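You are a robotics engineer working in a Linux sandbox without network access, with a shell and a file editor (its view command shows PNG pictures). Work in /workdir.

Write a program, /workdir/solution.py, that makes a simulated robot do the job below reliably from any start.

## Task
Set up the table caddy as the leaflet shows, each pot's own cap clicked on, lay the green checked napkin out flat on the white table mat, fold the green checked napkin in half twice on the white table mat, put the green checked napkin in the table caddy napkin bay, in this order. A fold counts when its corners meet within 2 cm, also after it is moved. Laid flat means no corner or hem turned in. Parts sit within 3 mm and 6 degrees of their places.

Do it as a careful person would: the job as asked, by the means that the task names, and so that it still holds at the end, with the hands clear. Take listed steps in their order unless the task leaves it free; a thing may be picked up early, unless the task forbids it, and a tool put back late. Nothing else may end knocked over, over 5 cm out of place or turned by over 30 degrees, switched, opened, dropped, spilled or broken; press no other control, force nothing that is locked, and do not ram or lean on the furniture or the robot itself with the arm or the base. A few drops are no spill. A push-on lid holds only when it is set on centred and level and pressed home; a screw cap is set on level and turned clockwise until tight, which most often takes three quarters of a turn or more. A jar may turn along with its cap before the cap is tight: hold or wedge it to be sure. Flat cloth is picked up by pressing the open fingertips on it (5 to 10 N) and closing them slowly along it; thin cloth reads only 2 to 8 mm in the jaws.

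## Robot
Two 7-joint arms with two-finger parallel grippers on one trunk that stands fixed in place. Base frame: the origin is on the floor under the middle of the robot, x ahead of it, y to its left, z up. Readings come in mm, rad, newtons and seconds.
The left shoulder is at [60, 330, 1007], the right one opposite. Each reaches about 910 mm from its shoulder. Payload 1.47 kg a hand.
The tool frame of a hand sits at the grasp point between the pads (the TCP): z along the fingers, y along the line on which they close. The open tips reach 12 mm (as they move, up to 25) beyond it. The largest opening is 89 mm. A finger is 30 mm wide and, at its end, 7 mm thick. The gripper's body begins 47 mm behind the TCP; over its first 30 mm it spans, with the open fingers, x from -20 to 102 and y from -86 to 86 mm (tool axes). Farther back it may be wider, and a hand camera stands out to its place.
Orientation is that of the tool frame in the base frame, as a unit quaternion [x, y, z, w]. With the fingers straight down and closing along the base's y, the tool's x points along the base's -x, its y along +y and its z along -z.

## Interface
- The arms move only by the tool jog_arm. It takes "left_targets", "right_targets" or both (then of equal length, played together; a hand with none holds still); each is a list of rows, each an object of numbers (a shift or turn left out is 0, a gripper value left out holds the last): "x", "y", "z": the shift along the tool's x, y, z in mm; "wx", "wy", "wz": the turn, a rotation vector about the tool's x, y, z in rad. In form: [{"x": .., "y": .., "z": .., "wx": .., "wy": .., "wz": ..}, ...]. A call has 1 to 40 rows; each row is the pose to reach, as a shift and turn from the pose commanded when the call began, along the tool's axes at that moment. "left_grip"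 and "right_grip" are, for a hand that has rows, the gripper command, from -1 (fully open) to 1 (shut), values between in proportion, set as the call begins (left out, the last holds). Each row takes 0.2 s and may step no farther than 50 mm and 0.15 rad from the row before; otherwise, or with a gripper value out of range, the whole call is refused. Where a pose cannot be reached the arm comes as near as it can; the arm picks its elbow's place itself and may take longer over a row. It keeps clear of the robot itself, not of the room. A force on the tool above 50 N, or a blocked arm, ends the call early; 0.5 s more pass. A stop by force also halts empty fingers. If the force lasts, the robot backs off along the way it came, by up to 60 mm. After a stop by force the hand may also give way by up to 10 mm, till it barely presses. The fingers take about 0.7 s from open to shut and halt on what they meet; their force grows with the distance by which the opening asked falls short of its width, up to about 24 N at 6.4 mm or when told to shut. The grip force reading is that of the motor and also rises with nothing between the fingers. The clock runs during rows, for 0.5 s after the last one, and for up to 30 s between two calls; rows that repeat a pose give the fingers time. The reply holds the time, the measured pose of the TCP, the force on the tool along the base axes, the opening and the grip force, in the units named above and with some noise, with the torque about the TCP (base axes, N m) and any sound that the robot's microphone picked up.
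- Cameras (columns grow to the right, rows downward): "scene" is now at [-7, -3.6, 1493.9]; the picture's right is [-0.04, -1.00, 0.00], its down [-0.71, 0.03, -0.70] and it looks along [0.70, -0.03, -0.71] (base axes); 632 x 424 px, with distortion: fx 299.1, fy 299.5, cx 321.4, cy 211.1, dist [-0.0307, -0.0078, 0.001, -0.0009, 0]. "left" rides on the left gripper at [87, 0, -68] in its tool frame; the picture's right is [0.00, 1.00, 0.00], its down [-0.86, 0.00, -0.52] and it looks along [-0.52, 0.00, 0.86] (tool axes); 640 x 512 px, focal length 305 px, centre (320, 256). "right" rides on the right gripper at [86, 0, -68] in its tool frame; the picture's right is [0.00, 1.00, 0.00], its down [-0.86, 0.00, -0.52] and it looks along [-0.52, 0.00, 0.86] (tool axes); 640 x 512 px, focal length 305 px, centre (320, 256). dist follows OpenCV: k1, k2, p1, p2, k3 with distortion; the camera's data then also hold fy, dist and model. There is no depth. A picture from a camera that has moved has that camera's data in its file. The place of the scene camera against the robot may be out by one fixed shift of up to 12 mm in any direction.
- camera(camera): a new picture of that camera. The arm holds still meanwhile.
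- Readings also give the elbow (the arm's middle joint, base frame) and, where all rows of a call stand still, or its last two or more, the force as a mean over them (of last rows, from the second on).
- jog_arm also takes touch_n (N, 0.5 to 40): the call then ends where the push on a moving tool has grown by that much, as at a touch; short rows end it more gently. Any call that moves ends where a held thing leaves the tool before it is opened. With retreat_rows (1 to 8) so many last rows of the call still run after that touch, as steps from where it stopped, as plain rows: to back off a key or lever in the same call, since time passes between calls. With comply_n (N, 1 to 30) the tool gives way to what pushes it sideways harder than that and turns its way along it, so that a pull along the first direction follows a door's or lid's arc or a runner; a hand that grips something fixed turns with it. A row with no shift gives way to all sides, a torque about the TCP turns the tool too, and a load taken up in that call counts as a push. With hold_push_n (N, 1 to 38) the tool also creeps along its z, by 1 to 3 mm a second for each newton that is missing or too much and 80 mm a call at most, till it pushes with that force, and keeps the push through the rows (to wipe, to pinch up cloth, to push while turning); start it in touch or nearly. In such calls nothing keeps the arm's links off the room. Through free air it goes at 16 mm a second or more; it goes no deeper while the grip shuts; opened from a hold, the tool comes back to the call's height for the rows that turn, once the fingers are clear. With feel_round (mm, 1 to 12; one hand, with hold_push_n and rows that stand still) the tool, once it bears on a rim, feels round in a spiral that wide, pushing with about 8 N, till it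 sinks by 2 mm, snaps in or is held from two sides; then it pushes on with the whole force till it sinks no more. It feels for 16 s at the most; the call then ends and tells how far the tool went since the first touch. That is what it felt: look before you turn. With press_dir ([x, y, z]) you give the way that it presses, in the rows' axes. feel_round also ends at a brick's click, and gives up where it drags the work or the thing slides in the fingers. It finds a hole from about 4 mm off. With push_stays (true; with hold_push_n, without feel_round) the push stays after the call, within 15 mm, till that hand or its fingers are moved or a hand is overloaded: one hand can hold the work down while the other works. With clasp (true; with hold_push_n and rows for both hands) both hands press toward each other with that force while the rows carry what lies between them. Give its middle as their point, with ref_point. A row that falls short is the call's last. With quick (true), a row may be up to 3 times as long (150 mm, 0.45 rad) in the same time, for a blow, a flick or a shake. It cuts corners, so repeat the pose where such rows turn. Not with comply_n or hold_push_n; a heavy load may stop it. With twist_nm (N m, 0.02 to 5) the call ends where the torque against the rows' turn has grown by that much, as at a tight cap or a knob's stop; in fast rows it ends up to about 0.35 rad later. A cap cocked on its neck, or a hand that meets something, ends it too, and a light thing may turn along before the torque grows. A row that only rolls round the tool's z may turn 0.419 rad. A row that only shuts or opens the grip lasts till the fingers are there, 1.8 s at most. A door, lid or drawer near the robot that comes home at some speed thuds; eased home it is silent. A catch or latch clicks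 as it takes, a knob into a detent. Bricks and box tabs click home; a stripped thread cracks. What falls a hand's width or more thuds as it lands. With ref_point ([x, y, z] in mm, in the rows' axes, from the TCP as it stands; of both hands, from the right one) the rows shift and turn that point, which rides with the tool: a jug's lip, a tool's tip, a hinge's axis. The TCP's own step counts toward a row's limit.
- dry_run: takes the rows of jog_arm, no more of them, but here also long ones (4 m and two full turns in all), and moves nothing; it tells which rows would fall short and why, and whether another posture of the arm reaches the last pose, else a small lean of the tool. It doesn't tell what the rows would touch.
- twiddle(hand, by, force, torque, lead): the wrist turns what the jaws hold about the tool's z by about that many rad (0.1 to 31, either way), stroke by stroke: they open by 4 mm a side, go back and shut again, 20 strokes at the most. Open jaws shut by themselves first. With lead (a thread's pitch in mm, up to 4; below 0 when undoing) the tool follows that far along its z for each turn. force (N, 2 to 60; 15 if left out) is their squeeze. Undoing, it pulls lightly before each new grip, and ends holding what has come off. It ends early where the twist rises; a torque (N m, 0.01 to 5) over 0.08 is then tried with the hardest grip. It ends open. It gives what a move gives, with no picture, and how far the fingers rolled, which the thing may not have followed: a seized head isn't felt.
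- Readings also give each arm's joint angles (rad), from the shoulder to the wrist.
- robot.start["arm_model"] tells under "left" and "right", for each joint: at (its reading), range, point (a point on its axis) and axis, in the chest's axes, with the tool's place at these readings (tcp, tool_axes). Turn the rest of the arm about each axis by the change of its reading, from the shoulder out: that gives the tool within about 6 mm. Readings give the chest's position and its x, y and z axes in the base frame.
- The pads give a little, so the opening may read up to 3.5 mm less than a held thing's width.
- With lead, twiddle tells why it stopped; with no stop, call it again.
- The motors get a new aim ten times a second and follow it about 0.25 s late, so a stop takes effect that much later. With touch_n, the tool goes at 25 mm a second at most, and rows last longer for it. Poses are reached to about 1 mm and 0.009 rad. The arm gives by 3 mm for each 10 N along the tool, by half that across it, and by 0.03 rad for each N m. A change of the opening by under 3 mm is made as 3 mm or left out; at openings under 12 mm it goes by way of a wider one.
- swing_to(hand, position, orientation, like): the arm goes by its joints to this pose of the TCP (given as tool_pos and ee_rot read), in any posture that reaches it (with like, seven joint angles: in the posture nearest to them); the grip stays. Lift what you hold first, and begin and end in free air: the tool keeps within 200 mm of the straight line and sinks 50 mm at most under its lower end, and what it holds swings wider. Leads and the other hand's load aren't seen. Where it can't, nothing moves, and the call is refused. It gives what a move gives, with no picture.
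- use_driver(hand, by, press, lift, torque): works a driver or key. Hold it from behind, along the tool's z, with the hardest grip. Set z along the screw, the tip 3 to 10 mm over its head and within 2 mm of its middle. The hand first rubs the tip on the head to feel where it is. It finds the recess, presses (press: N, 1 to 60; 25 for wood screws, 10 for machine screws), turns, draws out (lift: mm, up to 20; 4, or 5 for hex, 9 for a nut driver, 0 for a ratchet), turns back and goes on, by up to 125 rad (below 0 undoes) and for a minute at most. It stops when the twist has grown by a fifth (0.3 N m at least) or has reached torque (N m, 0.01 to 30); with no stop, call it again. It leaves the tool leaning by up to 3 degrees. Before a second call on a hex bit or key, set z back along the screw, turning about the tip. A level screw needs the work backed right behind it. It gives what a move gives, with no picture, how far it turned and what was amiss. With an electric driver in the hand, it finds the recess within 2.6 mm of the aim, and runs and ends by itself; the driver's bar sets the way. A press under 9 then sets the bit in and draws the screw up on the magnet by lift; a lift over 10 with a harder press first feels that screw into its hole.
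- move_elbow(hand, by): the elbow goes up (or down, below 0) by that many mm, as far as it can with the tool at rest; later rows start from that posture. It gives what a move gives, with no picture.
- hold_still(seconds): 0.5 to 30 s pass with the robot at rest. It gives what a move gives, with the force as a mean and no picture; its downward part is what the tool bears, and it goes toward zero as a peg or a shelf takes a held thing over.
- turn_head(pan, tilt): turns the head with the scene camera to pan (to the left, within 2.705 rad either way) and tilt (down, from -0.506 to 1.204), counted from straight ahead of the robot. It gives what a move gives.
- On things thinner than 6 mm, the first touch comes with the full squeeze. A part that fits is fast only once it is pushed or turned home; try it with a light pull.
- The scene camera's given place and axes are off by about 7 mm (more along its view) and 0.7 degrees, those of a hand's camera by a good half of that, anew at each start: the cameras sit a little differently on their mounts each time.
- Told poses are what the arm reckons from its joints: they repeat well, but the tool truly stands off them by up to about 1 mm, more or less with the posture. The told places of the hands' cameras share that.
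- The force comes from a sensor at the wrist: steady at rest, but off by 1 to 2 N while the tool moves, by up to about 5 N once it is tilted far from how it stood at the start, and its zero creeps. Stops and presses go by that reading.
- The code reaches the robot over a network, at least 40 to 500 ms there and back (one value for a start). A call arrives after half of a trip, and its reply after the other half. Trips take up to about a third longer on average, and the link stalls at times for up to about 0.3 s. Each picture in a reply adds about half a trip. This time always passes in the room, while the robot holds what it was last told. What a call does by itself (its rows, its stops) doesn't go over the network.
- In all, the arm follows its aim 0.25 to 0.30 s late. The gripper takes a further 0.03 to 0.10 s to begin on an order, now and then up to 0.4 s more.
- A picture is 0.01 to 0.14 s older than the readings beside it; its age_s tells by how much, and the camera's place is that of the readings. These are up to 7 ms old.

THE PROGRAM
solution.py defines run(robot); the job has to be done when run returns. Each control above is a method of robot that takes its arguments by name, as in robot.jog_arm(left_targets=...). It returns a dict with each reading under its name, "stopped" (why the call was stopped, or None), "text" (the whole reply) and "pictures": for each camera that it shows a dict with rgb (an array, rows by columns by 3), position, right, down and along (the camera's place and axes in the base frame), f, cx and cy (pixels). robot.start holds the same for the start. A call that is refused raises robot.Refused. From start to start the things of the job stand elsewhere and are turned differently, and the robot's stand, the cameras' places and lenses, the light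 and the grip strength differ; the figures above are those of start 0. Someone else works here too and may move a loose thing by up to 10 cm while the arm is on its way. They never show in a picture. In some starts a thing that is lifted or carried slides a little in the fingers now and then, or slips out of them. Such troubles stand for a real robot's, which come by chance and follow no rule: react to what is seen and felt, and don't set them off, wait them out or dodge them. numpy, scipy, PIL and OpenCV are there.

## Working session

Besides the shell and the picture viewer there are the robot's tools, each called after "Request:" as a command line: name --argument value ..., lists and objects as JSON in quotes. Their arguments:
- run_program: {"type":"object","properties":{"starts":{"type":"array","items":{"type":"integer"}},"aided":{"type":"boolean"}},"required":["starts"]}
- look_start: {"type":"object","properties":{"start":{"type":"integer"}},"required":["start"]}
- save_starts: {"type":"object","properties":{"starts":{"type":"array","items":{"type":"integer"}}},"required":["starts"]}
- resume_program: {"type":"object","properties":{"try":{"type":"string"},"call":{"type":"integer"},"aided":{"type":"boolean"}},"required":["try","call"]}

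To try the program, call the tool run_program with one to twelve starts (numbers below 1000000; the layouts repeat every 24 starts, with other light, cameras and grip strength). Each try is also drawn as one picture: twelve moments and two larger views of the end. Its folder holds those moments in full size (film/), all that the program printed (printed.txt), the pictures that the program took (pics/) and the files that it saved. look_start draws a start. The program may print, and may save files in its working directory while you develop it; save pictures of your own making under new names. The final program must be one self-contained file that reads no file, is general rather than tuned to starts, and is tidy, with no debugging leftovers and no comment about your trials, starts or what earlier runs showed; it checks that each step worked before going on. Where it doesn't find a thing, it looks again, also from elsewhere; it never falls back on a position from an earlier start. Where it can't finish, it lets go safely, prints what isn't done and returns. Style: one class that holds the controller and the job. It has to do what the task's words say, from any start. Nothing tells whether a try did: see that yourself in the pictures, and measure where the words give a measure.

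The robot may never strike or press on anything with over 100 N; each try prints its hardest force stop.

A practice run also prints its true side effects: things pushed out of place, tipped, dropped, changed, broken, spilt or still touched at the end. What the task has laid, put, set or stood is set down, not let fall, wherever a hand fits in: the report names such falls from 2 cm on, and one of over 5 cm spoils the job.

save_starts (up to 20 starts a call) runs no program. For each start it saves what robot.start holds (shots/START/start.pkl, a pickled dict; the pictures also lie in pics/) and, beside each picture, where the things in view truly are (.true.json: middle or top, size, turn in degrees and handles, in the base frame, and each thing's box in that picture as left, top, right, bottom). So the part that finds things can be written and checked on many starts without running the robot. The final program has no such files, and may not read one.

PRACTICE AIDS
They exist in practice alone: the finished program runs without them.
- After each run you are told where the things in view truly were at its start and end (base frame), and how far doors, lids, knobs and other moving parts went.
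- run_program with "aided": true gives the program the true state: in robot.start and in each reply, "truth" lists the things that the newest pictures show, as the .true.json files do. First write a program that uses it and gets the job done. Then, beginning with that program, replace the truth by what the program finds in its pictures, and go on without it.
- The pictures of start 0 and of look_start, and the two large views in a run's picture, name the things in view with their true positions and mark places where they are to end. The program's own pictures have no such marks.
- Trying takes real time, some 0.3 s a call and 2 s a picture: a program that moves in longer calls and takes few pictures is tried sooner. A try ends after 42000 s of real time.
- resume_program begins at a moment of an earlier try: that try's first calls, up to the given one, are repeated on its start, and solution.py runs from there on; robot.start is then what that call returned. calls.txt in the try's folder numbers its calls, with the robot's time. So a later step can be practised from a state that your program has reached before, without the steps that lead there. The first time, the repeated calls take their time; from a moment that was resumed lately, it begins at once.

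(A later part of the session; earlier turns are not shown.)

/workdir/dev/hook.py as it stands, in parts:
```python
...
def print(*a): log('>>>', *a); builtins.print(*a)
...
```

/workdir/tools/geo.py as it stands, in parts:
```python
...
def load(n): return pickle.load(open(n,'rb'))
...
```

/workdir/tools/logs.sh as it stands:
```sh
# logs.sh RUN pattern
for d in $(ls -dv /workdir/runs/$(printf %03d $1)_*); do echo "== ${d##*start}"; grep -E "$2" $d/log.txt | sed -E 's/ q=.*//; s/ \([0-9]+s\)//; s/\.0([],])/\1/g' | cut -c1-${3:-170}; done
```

Request:
run_program --starts '[0,1,2,3,4,5,6,7]' --aided true

```text
start 0: the program ran to its end; ended at 254 s after 104 calls; force stops 3, the hardest at 65 N; side effects: pressed on the robot itself with the arm or base; picture: runs/019_start0/film.png
truly, at the start (base frame, mm): wooden table caddy middle [688.0, -230.0, 756.0], turned -96.0 degrees; salt cellar middle [579.0, -414.0, 778.0], turned 173.0 degrees; pepper pot middle [648.0, -422.0, 778.0], turned 173.0 degrees; toothpick pot middle [718.0, -430.0, 778.0], turned 173.0 degrees; white pot cap middle [640.0, -492.0, 755.0], turned 173.0 degrees; red pot cap middle [709.0, -500.0, 755.0], turned 173.0 degrees; green pot cap middle [570.0, -484.0, 755.0], turned 173.0 degrees; green checked napkin middle [688.0, 350.0, 759.0], its own corners [[692.0, 364.0, 741.0], [604.0, 409.0, 741.0], [657.0, 300.0, 741.0], [834.0, 322.0, 741.0]], 25% lying open; white table mat top [735.0, 79.0, 740.0], turned -90.0 degrees; table caddy napkin bay top [721.0, -233.0, 746.0], turned -96.0 degrees
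truly, at the end (base frame, mm): wooden table caddy middle [688.0, -230.0, 756.0], turned -96.0 degrees; salt cellar middle [579.0, -414.0, 778.0], turned 173.0 degrees; pepper pot middle [648.0, -422.0, 778.0], turned 173.0 degrees; toothpick pot middle [718.0, -430.0, 778.0], turned 173.0 degrees; white pot cap middle [640.0, -492.0, 755.0], turned 173.0 degrees; red pot cap middle [709.0, -500.0, 755.0], turned 173.0 degrees; green pot cap middle [570.0, -484.0, 755.0], turned 173.0 degrees; green checked napkin middle [621.0, 301.0, 744.0], its own corners [[483.0, 293.0, 678.0], [574.0, 97.0, 741.0], [800.0, 330.0, 741.0], [722.0, 439.0, 751.0]], 56% lying open; white table mat top [735.0, 79.0, 740.0], turned -90.0 degrees; table caddy napkin bay top [721.0, -233.0, 746.0], turned -96.0 degrees; little grey board middle [644.0, -457.0, 744.0], turned -97.0 degrees; table caddy leaflet middle [1026.0, -142.0, 873.0], turned -98.0 degrees

start 1: the program ran to its end; ended at 253 s after 105 calls; force stops 0; side effects: none; picture: runs/019_start1/film.png
truly, at the start (base frame, mm): wooden table caddy middle [696.0, -240.0, 756.0], turned -78.0 degrees; salt cellar middle [605.0, -418.0, 778.0], turned 180.0 degrees; pepper pot middle [675.0, -418.0, 778.0], turned 180.0 degrees; toothpick pot middle [745.0, -418.0, 778.0], turned 180.0 degrees; white pot cap middle [675.0, -488.0, 755.0], turned 180.0 degrees; red pot cap middle [745.0, -488.0, 755.0], turned 180.0 degrees; green pot cap middle [605.0, -488.0, 755.0], turned 180.0 degrees; green checked napkin middle [688.0, 350.0, 759.0], its own corners [[692.0, 364.0, 741.0], [604.0, 409.0, 741.0], [657.0, 300.0, 741.0], [834.0, 322.0, 741.0]], 25% lying open; white table mat top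 [735.0, 79.0, 740.0], turned -90.0 degrees; table caddy napkin bay top [728.0, -233.0, 746.0], turned -78.0 degrees
truly, at the end (base frame, mm): wooden table caddy middle [696.0, -240.0, 756.0], turned -78.0 degrees; salt cellar middle [605.0, -418.0, 778.0], turned 180.0 degrees; pepper pot middle [675.0, -418.0, 778.0], turned 180.0 degrees; toothpick pot middle [745.0, -418.0, 778.0], turned 180.0 degrees; white pot cap middle [675.0, -488.0, 755.0], turned 180.0 degrees; red pot cap middle [745.0, -488.0, 755.0], turned 180.0 degrees; green pot cap middle [605.0, -488.0, 755.0], turned 180.0 degrees; green checked napkin middle [713.0, 12.0, 746.0], its own corners [[493.0, -22.0, 738.0], [766.0, -115.0, 742.0], [891.0, 95.0, 741.0], [674.0, 175.0, 741.0]], 56% lying open; white table mat top [735.0, 79.0, 740.0], turned -90.0 degrees; table caddy napkin bay top [728.0, -233.0, 746.0], turned -78.0 degrees; little grey board middle [675.0, -453.0, 744.0], turned -90.0 degrees

start 2: the program ran to its end; ended at 259 s after 103 calls; force stops 0; side effects: none; picture: runs/019_start2/film.png
truly, at the start (base frame, mm): wooden table caddy middle [729.0, -226.0, 756.0], turned -98.0 degrees; salt cellar middle [620.0, -430.0, 778.0], turned -173.0 degrees; pepper pot middle [689.0, -422.0, 778.0], turned -173.0 degrees; toothpick pot middle [759.0, -414.0, 778.0], turned -173.0 degrees; white pot cap middle [697.0, -491.0, 755.0], turned -173.0 degrees; red pot cap middle [767.0, -483.0, 755.0], turned -173.0 degrees; green pot cap middle [628.0, -499.0, 755.0], turned -173.0 degrees; green checked napkin middle [688.0, 350.0, 759.0], its own corners [[692.0, 364.0, 741.0], [604.0, 409.0, 741.0], [657.0, 300.0, 741.0], [834.0, 322.0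, 741.0]], 25% lying open; white table mat top [735.0, 79.0, 740.0], turned -90.0 degrees; table caddy napkin bay top [762.0, -231.0, 746.0], turned -98.0 degrees
truly, at the end (base frame, mm): wooden table caddy middle [729.0, -226.0, 756.0], turned -98.0 degrees; salt cellar middle [620.0, -430.0, 778.0], turned -173.0 degrees; pepper pot middle [689.0, -422.0, 778.0], turned -173.0 degrees; toothpick pot middle [759.0, -414.0, 778.0], turned -173.0 degrees; white pot cap middle [697.0, -491.0, 755.0], turned -173.0 degrees; red pot cap middle [767.0, -483.0, 755.0], turned -173.0 degrees; green pot cap middle [628.0, -499.0, 755.0], turned -173.0 degrees; green checked napkin middle [610.0, 7.0, 739.0], its own corners [[515.0, -136.0, 675.0], [755.0, -100.0, 741.0], [793.0, 108.0, 741.0], [500.0, 134.0, 740.0]], 57% lying open; white table mat top [735.0, 79.0, 740.0], turned -90.0 degrees; table caddy napkin bay top [762.0, -231.0, 746.0], turned -98.0 degrees; little grey board middle [693.0, -457.0, 744.0], turned -83.0 degrees; table caddy leaflet middle [1071.0, -70.0, 873.0], turned -104.0 degrees

start 3: the program ran to its end; ended at 193 s after 84 calls; force stops 1, the hardest at 50 N; side effects: none; picture: runs/019_start3/film.png
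truly, at the start (base frame, mm): wooden table caddy middle [700.0, -219.0, 756.0], turned -100.0 degrees; salt cellar middle [574.0, -427.0, 778.0], turned -173.0 degrees; pepper pot middle [644.0, -418.0, 778.0], turned -173.0 degrees; toothpick pot middle [713.0, -410.0, 778.0], turned -173.0 degrees; white pot cap middle [652.0, -488.0, 755.0], turned -173.0 degrees; red pot cap middle [722.0, -479.0, 755.0], turned -173.0 degrees; green pot cap middle [583.0, -496.0, 755.0], turned -173.0 degrees; green checked napkin middle [688.0, 350.0, 759.0], its own corners [[692.0, 364.0, 741.0], [604.0, 409.0, 741.0], [657.0, 300.0, 741.0], [834.0, 322.0, 741.0]], 25% lying open; white table mat top [735.0, 79.0, 740.0], turned -90.0 degrees; table caddy napkin bay top [733.0, -225.0, 746.0], turned -100.0 degrees
truly, at the end (base frame, mm): wooden table caddy middle [700.0, -219.0, 756.0], turned -100.0 degrees; salt cellar middle [574.0, -427.0, 778.0], turned -173.0 degrees; pepper pot middle [644.0, -418.0, 778.0], turned -173.0 degrees; toothpick pot middle [713.0, -410.0, 778.0], turned -173.0 degrees; white pot cap middle [652.0, -488.0, 755.0], turned -173.0 degrees; red pot cap middle [722.0, -479.0, 755.0], turned -173.0 degrees; green pot cap middle [583.0, -496.0, 755.0], turned -173.0 degrees; green checked napkin middle [613.0, 102.0, 749.0], its own corners [[527.0, 41.0, 741.0], [675.0, -48.0, 741.0], [785.0, 246.0, 741.0], [546.0, 157.0, 741.0]], 58% lying open; white table mat top [735.0, 79.0, 740.0], turned -90.0 degrees; table caddy napkin bay top [733.0, -225.0, 746.0], turned -100.0 degrees

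start 4: the program ran to its end; ended at 244 s after 105 calls; force stops 1, the hardest at 62 N; side effects: none; picture: runs/019_start4/film.png
truly, at the start (base frame, mm): wooden table caddy middle [713.0, -215.0, 756.0], turned -83.0 degrees; salt cellar middle [606.0, -400.0, 778.0], turned 166.0 degrees; pepper pot middle [673.0, -417.0, 778.0], turned 166.0 degrees; toothpick pot middle [741.0, -434.0, 778.0], turned 166.0 degrees; white pot cap middle [656.0, -485.0, 755.0], turned 166.0 degrees; red pot cap middle [724.0, -502.0, 755.0], turned 166.0 degrees; green pot cap middle [589.0, -468.0, 755.0], turned 166.0 degrees; green checked napkin middle [688.0, 350.0, 759.0], its own corners [[692.0, 364.0, 741.0], [604.0, 409.0, 741.0], [657.0, 300.0, 741.0], [834.0, 322.0, 741.0]], 25% lying open; white table mat top [735.0, 79.0, 740.0], turned -90.0 degrees; table caddy napkin bay top [746.0, -210.0, 746.0], turned -83.0 degrees
truly, at the end (base frame, mm): wooden table caddy middle [713.0, -215.0, 756.0], turned -83.0 degrees; salt cellar middle [606.0, -400.0, 778.0], turned 166.0 degrees; pepper pot middle [673.0, -417.0, 778.0], turned 166.0 degrees; toothpick pot middle [741.0, -434.0, 778.0], turned 166.0 degrees; white pot cap middle [656.0, -485.0, 755.0], turned 166.0 degrees; red pot cap middle [724.0, -502.0, 755.0], turned 166.0 degrees; green pot cap middle [589.0, -468.0, 755.0], turned 166.0 degrees; green checked napkin middle [591.0, 126.0, 744.0], its own corners [[490.0, 43.0, 658.0], [720.0, -11.0, 747.0], [726.0, 307.0, 743.0], [548.0, 215.0, 768.0]], 63% lying open; white table mat top [735.0, 79.0, 740.0], turned -90.0 degrees; table caddy napkin bay top [746.0, -210.0, 746.0], turned -83.0 degrees; little grey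 board middle [665.0, -451.0, 744.0], turned -104.0 degrees; table caddy leaflet middle [1021.0, -103.0, 873.0], turned -100.0 degrees

start 5: the program ran to its end; ended at 127 s after 56 calls; force stops 0; side effects: none; picture: runs/019_start5/film.png
truly, at the start (base frame, mm): wooden table caddy middle [733.0, -250.0, 756.0], turned -91.0 degrees; salt cellar middle [605.0, -418.0, 778.0], turned 180.0 degrees; pepper pot middle [675.0, -418.0, 778.0], turned 180.0 degrees; toothpick pot middle [745.0, -418.0, 778.0], turned 180.0 degrees; white pot cap middle [675.0, -488.0, 755.0], turned 180.0 degrees; red pot cap middle [745.0, -488.0, 755.0], turned 180.0 degrees; green pot cap middle [605.0, -488.0, 755.0], turned 180.0 degrees; green checked napkin middle [688.0, 350.0, 759.0], its own corners [[692.0, 364.0, 741.0], [604.0, 409.0, 741.0], [657.0, 300.0, 741.0], [834.0, 322.0, 741.0]], 25% lying open; white table mat top [735.0, 79.0, 740.0], turned -90.0 degrees; table caddy napkin bay top [766.0, -250.0, 746.0], turned -91.0 degrees; little grey board middle [675.0, -453.0, 744.0], turned -90.0 degrees
truly, at the end (base frame, mm): wooden table caddy middle [733.0, -250.0, 756.0], turned -91.0 degrees; salt cellar middle [605.0, -418.0, 778.0], turned 180.0 degrees; pepper pot middle [675.0, -418.0, 778.0], turned 180.0 degrees; toothpick pot middle [745.0, -418.0, 778.0], turned 180.0 degrees; white pot cap middle [675.0, -488.0, 755.0], turned 180.0 degrees; red pot cap middle [745.0, -488.0, 755.0], turned 180.0 degrees; green pot cap middle [605.0, -488.0, 755.0], turned 180.0 degrees; green checked napkin middle [642.0, 101.0, 739.0], its own corners [[489.0, -63.0, 724.0], [811.0, -64.0, 741.0], [804.0, 265.0, 741.0],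 [495.0, 263.0, 709.0]], 92% lying open; white table mat top [735.0, 79.0, 740.0], turned -90.0 degrees; table caddy napkin bay top [766.0, -250.0, 746.0], turned -91.0 degrees

start 6: the program ran to its end; ended at 241 s after 103 calls; force stops 0; side effects: none; picture: runs/019_start6/film.png
truly, at the start (base frame, mm): wooden table caddy middle [692.0, -217.0, 756.0], turned -82.0 degrees; salt cellar middle [600.0, -424.0, 778.0], turned -178.0 degrees; pepper pot middle [670.0, -422.0, 778.0], turned -178.0 degrees; toothpick pot middle [740.0, -420.0, 778.0], turned -178.0 degrees; white pot cap middle [672.0, -492.0, 755.0], turned -178.0 degrees; red pot cap middle [742.0, -490.0, 755.0], turned -178.0 degrees; green pot cap middle [602.0, -494.0, 755.0], turned -178.0 degrees; green checked napkin middle [688.0, 350.0, 759.0], its own corners [[692.0, 364.0, 741.0], [604.0, 409.0, 741.0], [657.0, 300.0, 741.0], [834.0, 322.0, 741.0]], 25% lying open; white table mat top [735.0, 79.0, 740.0], turned -90.0 degrees; table caddy napkin bay top [725.0, -213.0, 746.0], turned -82.0 degrees
truly, at the end (base frame, mm): wooden table caddy middle [692.0, -218.0, 756.0], turned -82.0 degrees; salt cellar middle [600.0, -424.0, 778.0], turned -178.0 degrees; pepper pot middle [670.0, -422.0, 778.0], turned -178.0 degrees; toothpick pot middle [740.0, -420.0, 778.0], turned -178.0 degrees; white pot cap middle [672.0, -492.0, 755.0], turned -178.0 degrees; red pot cap middle [742.0, -490.0, 755.0], turned -178.0 degrees; green pot cap middle [602.0, -494.0, 755.0], turned -178.0 degrees; green checked napkin middle [615.0, 17.0, 739.0], its own corners [[517.0, 1.0, 630.0], [680.0, -110.0, 743.0], [805.0, 16.0, 742.0], [609.0, 193.0, 741.0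]], 58% lying open; white table mat top [735.0, 79.0, 740.0], turned -90.0 degrees; table caddy napkin bay top [725.0, -213.0, 746.0], turned -82.0 degrees; little grey board middle [671.0, -457.0, 744.0], turned -88.0 degrees; table caddy leaflet middle [1018.0, -93.0, 873.0], turned -97.0 degrees

start 7: the program ran to its end; ended at 227 s after 104 calls; force stops 2, the hardest at 63 N; side effects: green napkin is still touched; picture: runs/019_start7/film.png
truly, at the start (base frame, mm): wooden table caddy middle [702.0, -218.0, 756.0], turned -71.0 degrees; salt cellar middle [603.0, -422.0, 778.0], turned -176.0 degrees; pepper pot middle [673.0, -418.0, 778.0], turned -176.0 degrees; toothpick pot middle [743.0, -413.0, 778.0], turned -176.0 degrees; white pot cap middle [678.0, -487.0, 755.0], turned -176.0 degrees; red pot cap middle [748.0, -483.0, 755.0], turned -176.0 degrees; green pot cap middle [608.0, -492.0, 755.0], turned -176.0 degrees; green checked napkin middle [688.0, 350.0, 759.0], its own corners [[692.0, 364.0, 741.0], [604.0, 409.0, 741.0], [657.0, 300.0, 741.0], [834.0, 322.0, 741.0]], 25% lying open; white table mat top [735.0, 79.0, 740.0], turned -90.0 degrees; table caddy napkin bay top [733.0, -208.0, 746.0], turned -71.0 degrees
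truly, at the end (base frame, mm): wooden table caddy middle [706.0, -225.0, 756.0], turned -73.0 degrees; salt cellar middle [603.0, -422.0, 778.0], turned -176.0 degrees; pepper pot middle [673.0, -418.0, 778.0], turned -176.0 degrees; toothpick pot middle [743.0, -413.0, 778.0], turned -176.0 degrees; white pot cap middle [678.0, -487.0, 755.0], turned -176.0 degrees; red pot cap middle [748.0, -483.0, 755.0], turned -176.0 degrees; green pot cap middle [608.0, -492.0, 755.0], turned -176.0 degrees; green checked napkin middle [550.0, 308.0, 759.0], its own corners [[469.0, 373.0, 705.0], [562.0, 173.0, 747.0], [645.0, 370.0, 741.0], [552.0, 313.0, 770.0]], 29% lying open; white table mat top [735.0, 79.0, 740.0], turned -90.0 degrees; table caddy napkin bay top [738.0, -216.0, 746.0], turned -73.0 degrees; little grey board middle [675.0, -452.0, 744.0], turned -86.0 degrees; table caddy leaflet middle [1036.0, -120.0, 873.0], turned -98.0 degrees
```

```bash
cd /workdir; for k in 0 1 2 3 4 5 6 7; do echo "== $k"; grep -E "napkin (laid|flat) " runs/019_start$k/log.txt | awk '{printf "%s %s; ", $2, $(NF-1)}'; awk '/TRY2/{f=1} f{print} /napkin fold1/{exit}' runs/019_start$k/log.txt | grep -vE "^slid|napkin laid1|napkin held1" | sed -E 's/ gf=.*//; s/\.0([],])/\1/g; s/ t=[0-9.]+//; s/, /,/g; s/ F=\[[^]]*\]//' | cut -c1-130 | tr '\n' ';' | cut -c1-800; echo; done
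```

```text
== 0
laid 0.84; flat 0.99; TRY2 65 54 30 760 40;   napkin edge1 [[489,-64,727],[814,-62,741],[803,266,741],[496,264,709]] 0.94 750.0;OVER {'left': 35,'right': 24.0};   ! right hand out of reach,approached as far as the arm can: row 38 (row 38: the arm would meet the robot's body; short by 19.0 ;   ! right hand out of reach,approached as far as the arm can: row 1 (row 1: the arm would meet the robot's body; short by 47.0 mm;under l [512,248,730,90,65,0] w=54.0;under r [469,-47,748,-90,65,0] w=54.0;shut l [509,248,734,90,65,0] w=16.8;shut r [468,-47,748,-90,65,0] w=0.0;   ! right hand out of reach,approached as far as the arm can: row 1 (row 1: the arm would meet the robot's body; short by 20.0 mm;over l [507,248,739,90,60,0] w=6.5;over r [469,-47,752,-90,65,0] w=0.0;   ! right hand out of reach,approached as far as t

== 1
laid 0.85; flat 0.99; TRY2 75 60 30 752 22;   napkin edge1 [[489,-62,721],[810,-66,741],[806,264,741],[498,265,709]] 0.93 750.0;OVER {'left': 32,'right': 28.0};   ! right hand out of reach,approached as far as the arm can: row 39 (row 39: the arm would meet the robot's body; short by 8.0 m;   ! right hand out of reach,approached as far as the arm can: row 1 (row 1: the arm would meet the robot's body; short by 35.0 mm;under l [465,247,765,90,75,0] w=59.8;under r [468,-46,798,-90,71,-1] w=59.8;shut l [465,248,764,90,75,0] w=0.0;shut r [468,-46,798,-90,71,-1] w=0.0;over l [781,247,752,90,25,0] w=0.0;over r [788,-49,753,-90,25,0] w=0.0;   napkin fold1 [[489,-62,721],[810,-66,741],[806,264,741],[498,265,709]] 0.93 750.0;

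== 2
laid 0.87; flat 1.0; TRY2 60 54 38 765 54;   napkin edge1 [[499,-64,708],[807,-62,742],[798,265,743],[495,264,705]] 0.91 748.0;OVER {'left': 40,'right': 31.0};   ! right hand out of reach,approached as far as the arm can: row 35 (row 35: the arm would meet the robot's body; short by 17.0 ;under l [468,247,758,90,60,0] w=54.0;under r [468,-46,776,-90,60,0] w=54.0;shut l [468,247,758,90,60,0] w=0.0;shut r [468,-47,776,-90,60,0] w=0.0;over l [765,249,767,90,24,0] w=0.0;over r [783,-43,765,-90,24,0] w=0.0;   napkin fold1 [[499,-64,708],[807,-62,742],[798,265,743],[495,264,705]] 0.91 748.0;

== 3
laid 0.84; flat 0.98; TRY2 70 56 38 760 40;   napkin edge1 [[497,-63,708],[784,-54,741],[801,256,741],[496,262,707]] 0.9 751.0;OVER {'left': 37,'right': 54.0};   ! right hand out of reach,approached as far as the arm can: row 38 (row 38: the arm would meet the robot's body; short by 7.0 m;   ! right hand out of reach,approached as far as the arm can: row 1 (row 1: the arm would meet the robot's body; short by 43.0 mm;under l [511,245,733,90,70,0] w=56.0;under r [469,-45,740,-90,69,0] w=55.7;shut l [505,246,737,90,70,0] w=7.2;shut r [468,-46,740,-90,70,0] w=0.0;   ! right hand out of reach,approached as far as the arm can: row 1 (row 1: the arm would meet the robot's body; short by 17.0 mm;over l [516,245,750,90,66,0] w=1.9;over r [470,-46,742,-90,69,0] w=0.0;   ! right hand out of reach,approached as far as the

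== 4
laid 0.84; flat 0.99; TRY2 65 54 30 752 22;   napkin edge1 [[487,-65,722],[814,-64,741],[807,262,744],[497,264,709]] 0.94 749.0;OVER {'left': 31,'right': 24.0};   ! right hand out of reach,approached as far as the arm can: row 38 (row 38: the arm would meet the robot's body; short by 9.0 m;   ! right hand out of reach,approached as far as the arm can: row 1 (row 1: the arm would meet the robot's body; short by 47.0 mm;under l [514,248,732,90,65,0] w=54.1;under r [467,-47,740,-90,65,0] w=54.1;shut l [508,248,735,90,65,0] w=13.6;shut r [467,-47,740,-90,65,0] w=0.0;   ! right hand out of reach,approached as far as the arm can: row 1 (row 1: the arm would meet the robot's body; short by 19.0 mm;over l [507,247,740,90,60,0] w=5.3;over r [468,-48,744,-90,64,0] w=0.0;   ! right hand out of reach,approached as far as t

== 5
laid 0.86; flat 0.99; TRY2 75 60 30 765 54;   napkin edge1 [[489,-63,724],[811,-64,741],[804,265,741],[495,263,709]] 0.92 745.0;OVER {'left': 34,'right': 27.0};   ! right hand out of reach,approached as far as the arm can: row 39 (row 39: the arm would meet the robot's body; short by 8.0 m;   ! right hand out of reach,approached as far as the arm can: row 1 (row 1: the arm would meet the robot's body; short by 34.0 mm;under l [464,247,762,90,75,0] w=60.1;under r [470,-44,796,-90,71,0] w=60.1;shut l [464,247,762,90,75,0] w=0.0;shut r [470,-44,796,-90,71,0] w=0.0;   ! right hand out of reach,approached as far as the arm can: row 6 (row 6: the arm would meet the other arm; short by 3.0 mm and;Traceback (most recent call last):;  File "solution.py",line 335,in run;    try: _run(robot);         ~~~~^^^^^^^;  File "s

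== 6
laid 0.86; flat 0.98; TRY2 60 54 38 760 40;   napkin edge1 [[496,-63,710],[806,-60,741],[796,266,741],[493,263,704]] 0.91 747.0;OVER {'left': 42,'right': 32.0};   ! right hand out of reach,approached as far as the arm can: row 36 (row 36: the arm would meet the robot's body; short by 18.0 ;under l [470,246,757,90,60,0] w=54.0;under r [469,-46,777,-90,60,0] w=53.6;shut l [470,246,757,90,60,0] w=0.0;shut r [469,-46,777,-90,60,0] w=0.0;over l [761,248,761,90,23,0] w=0.0;over r [781,-43,760,-90,23,0] w=0.0;   napkin fold1 [[496,-63,710],[806,-60,741],[796,266,741],[493,263,704]] 0.91 747.0;

== 7
laid 0.87; flat 1.0; TRY2 70 56 38 752 22;   napkin edge1 [[498,-63,708],[805,-62,748],[798,267,741],[494,263,705]] 0.91 748.0;OVER {'left': 40,'right': 33.0};   ! right hand out of reach,approached as far as the arm can: row 38 (row 38: the arm would meet the robot's body; short by 6.0 m;   ! right hand out of reach,approached as far as the arm can: row 1 (row 1: the arm would meet the robot's body; short by 42.0 mm;under l [510,246,731,90,70,0] w=56.1;under r [469,-46,737,-90,70,0] w=55.5;shut l [505,247,736,90,70,0] w=9.9;shut r [468,-46,737,-90,70,0] w=0.0;   ! right hand out of reach,approached as far as the arm can: row 1 (row 1: the arm would meet the robot's body; short by 18.0 mm;over l [506,246,742,90,65,0] w=8.4;over r [470,-46,740,-90,69,0] w=0.0;   ! right hand out of reach,approached as far as th
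```

```bash
cd /workdir
for k in 1 2 6 5 0; do echo "== $k"; awk '/^shut r/{n++} /TRY2/{g=1} g&&/^shut r/{f=1} f{print}' runs/019_start$k/log.txt | grep -E "^   !|^slid|^over|^under|Error|Refused" | sed -E 's/ F=.*//; s/\.0([],])/\1/g; s/ t=[0-9.]+//; s/, /,/g; s/ hand out of reach,approached as far as the arm can: row [0-9]+//; s/the arm would //' | cut -c1-100 | head -16 | tr '\n' ';'; echo; done; grep -h "ELBOW" runs/019_*/log.txt | wc -l; cat tools/geo.py | tail -16; python3 -c "
import pickle; s=pickle.load(open('/workdir/shots/0/start.pkl','rb')); print([j['range'] for j in (s['arm_model']['right'] if isinstance(s['arm_model']['right'],list) else s['arm_model']['right']['joints'])])"
```

```text
== 1

== 2

== 6

== 5

== 0

64
    uv=proj(p,np.stack([X,Y,X*0+z],-1)).astype(np.float32)
    return cv2.remap(p['rgb'],uv[...,0],uv[...,1],cv2.INTER_CUBIC)
def load(n): return pickle.load(open(n,'rb'))
def loadpic(n):
    p=json.load(open(n[:-4]+'.json')); p={k:(np.array(v) if isinstance(v,list) else v) for k,v in p.items()}
    p['rgb']=cv2.imread(n)[:,:,::-1].copy(); return p
MODEL=load('/workdir/shots/0/start.pkl')['arm_model']
def fk(h,q,model=MODEL):
    m=model[h]; R=np.eye(3); t=np.zeros(3); pts=[]; ax=[]
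    for i in range(7):
        a=np.array(m['axis'][i]); a=a/np.linalg.norm(a); p=np.array(m['point'][i])
        pts.append(R@p+t); ax.append(R@a)
        Ri=Rot.from_rotvec(a*(q[i]-m['at'][i])).as_matrix()
        t=R@(p-Ri@p)+t; R=R@Ri
    o=np.array([0,0,1007.])
    return R@m['tcp']+t+o, R@np.array(m['tool_axes']).T, np.array(pts)+o, np.array(ax)Traceback (most recent call last):
  File "<string>", line 2, in <module>
    import pickle; s=pickle.load(open('/workdir/shots/0/start.pkl','rb')); print([j['range'] for j in (s['arm_model']['right'] if isinstance(s['arm_model']['right'],list) else s['arm_model']['right']['joints'])])
                                                                                                                                                                                ~~~~~~~~~~~~~~~~~~~~~~~^^^^^^^^^^
KeyError: 'joints'
```

```bash
cd /workdir && ls && wc -l src/* dev/*.py
```

```text
__pycache__
dev
pics
runs
shots
solution.py
src
start0
tools
view
    95 src/a_head.py
   129 src/b_arms.py
   171 src/c_sight.py
   250 src/d_caddy.py
    48 src/z_job.py
   116 dev/base.py
   129 dev/core.py
    24 dev/e1.py
   172 dev/e10.py
   171 dev/e11.py
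    20 dev/e2.py
    21 dev/e3.py
    38 dev/e4.py
    82 dev/e5.py
    72 dev/e6.py
   106 dev/e7.py
   136 dev/e8.py
    70 dev/e9.py
   113 dev/fit.py
    47 dev/hook.py
    58 dev/p1.py
    33 dev/vis.py
     4 dev/which.py
  2105 total
```

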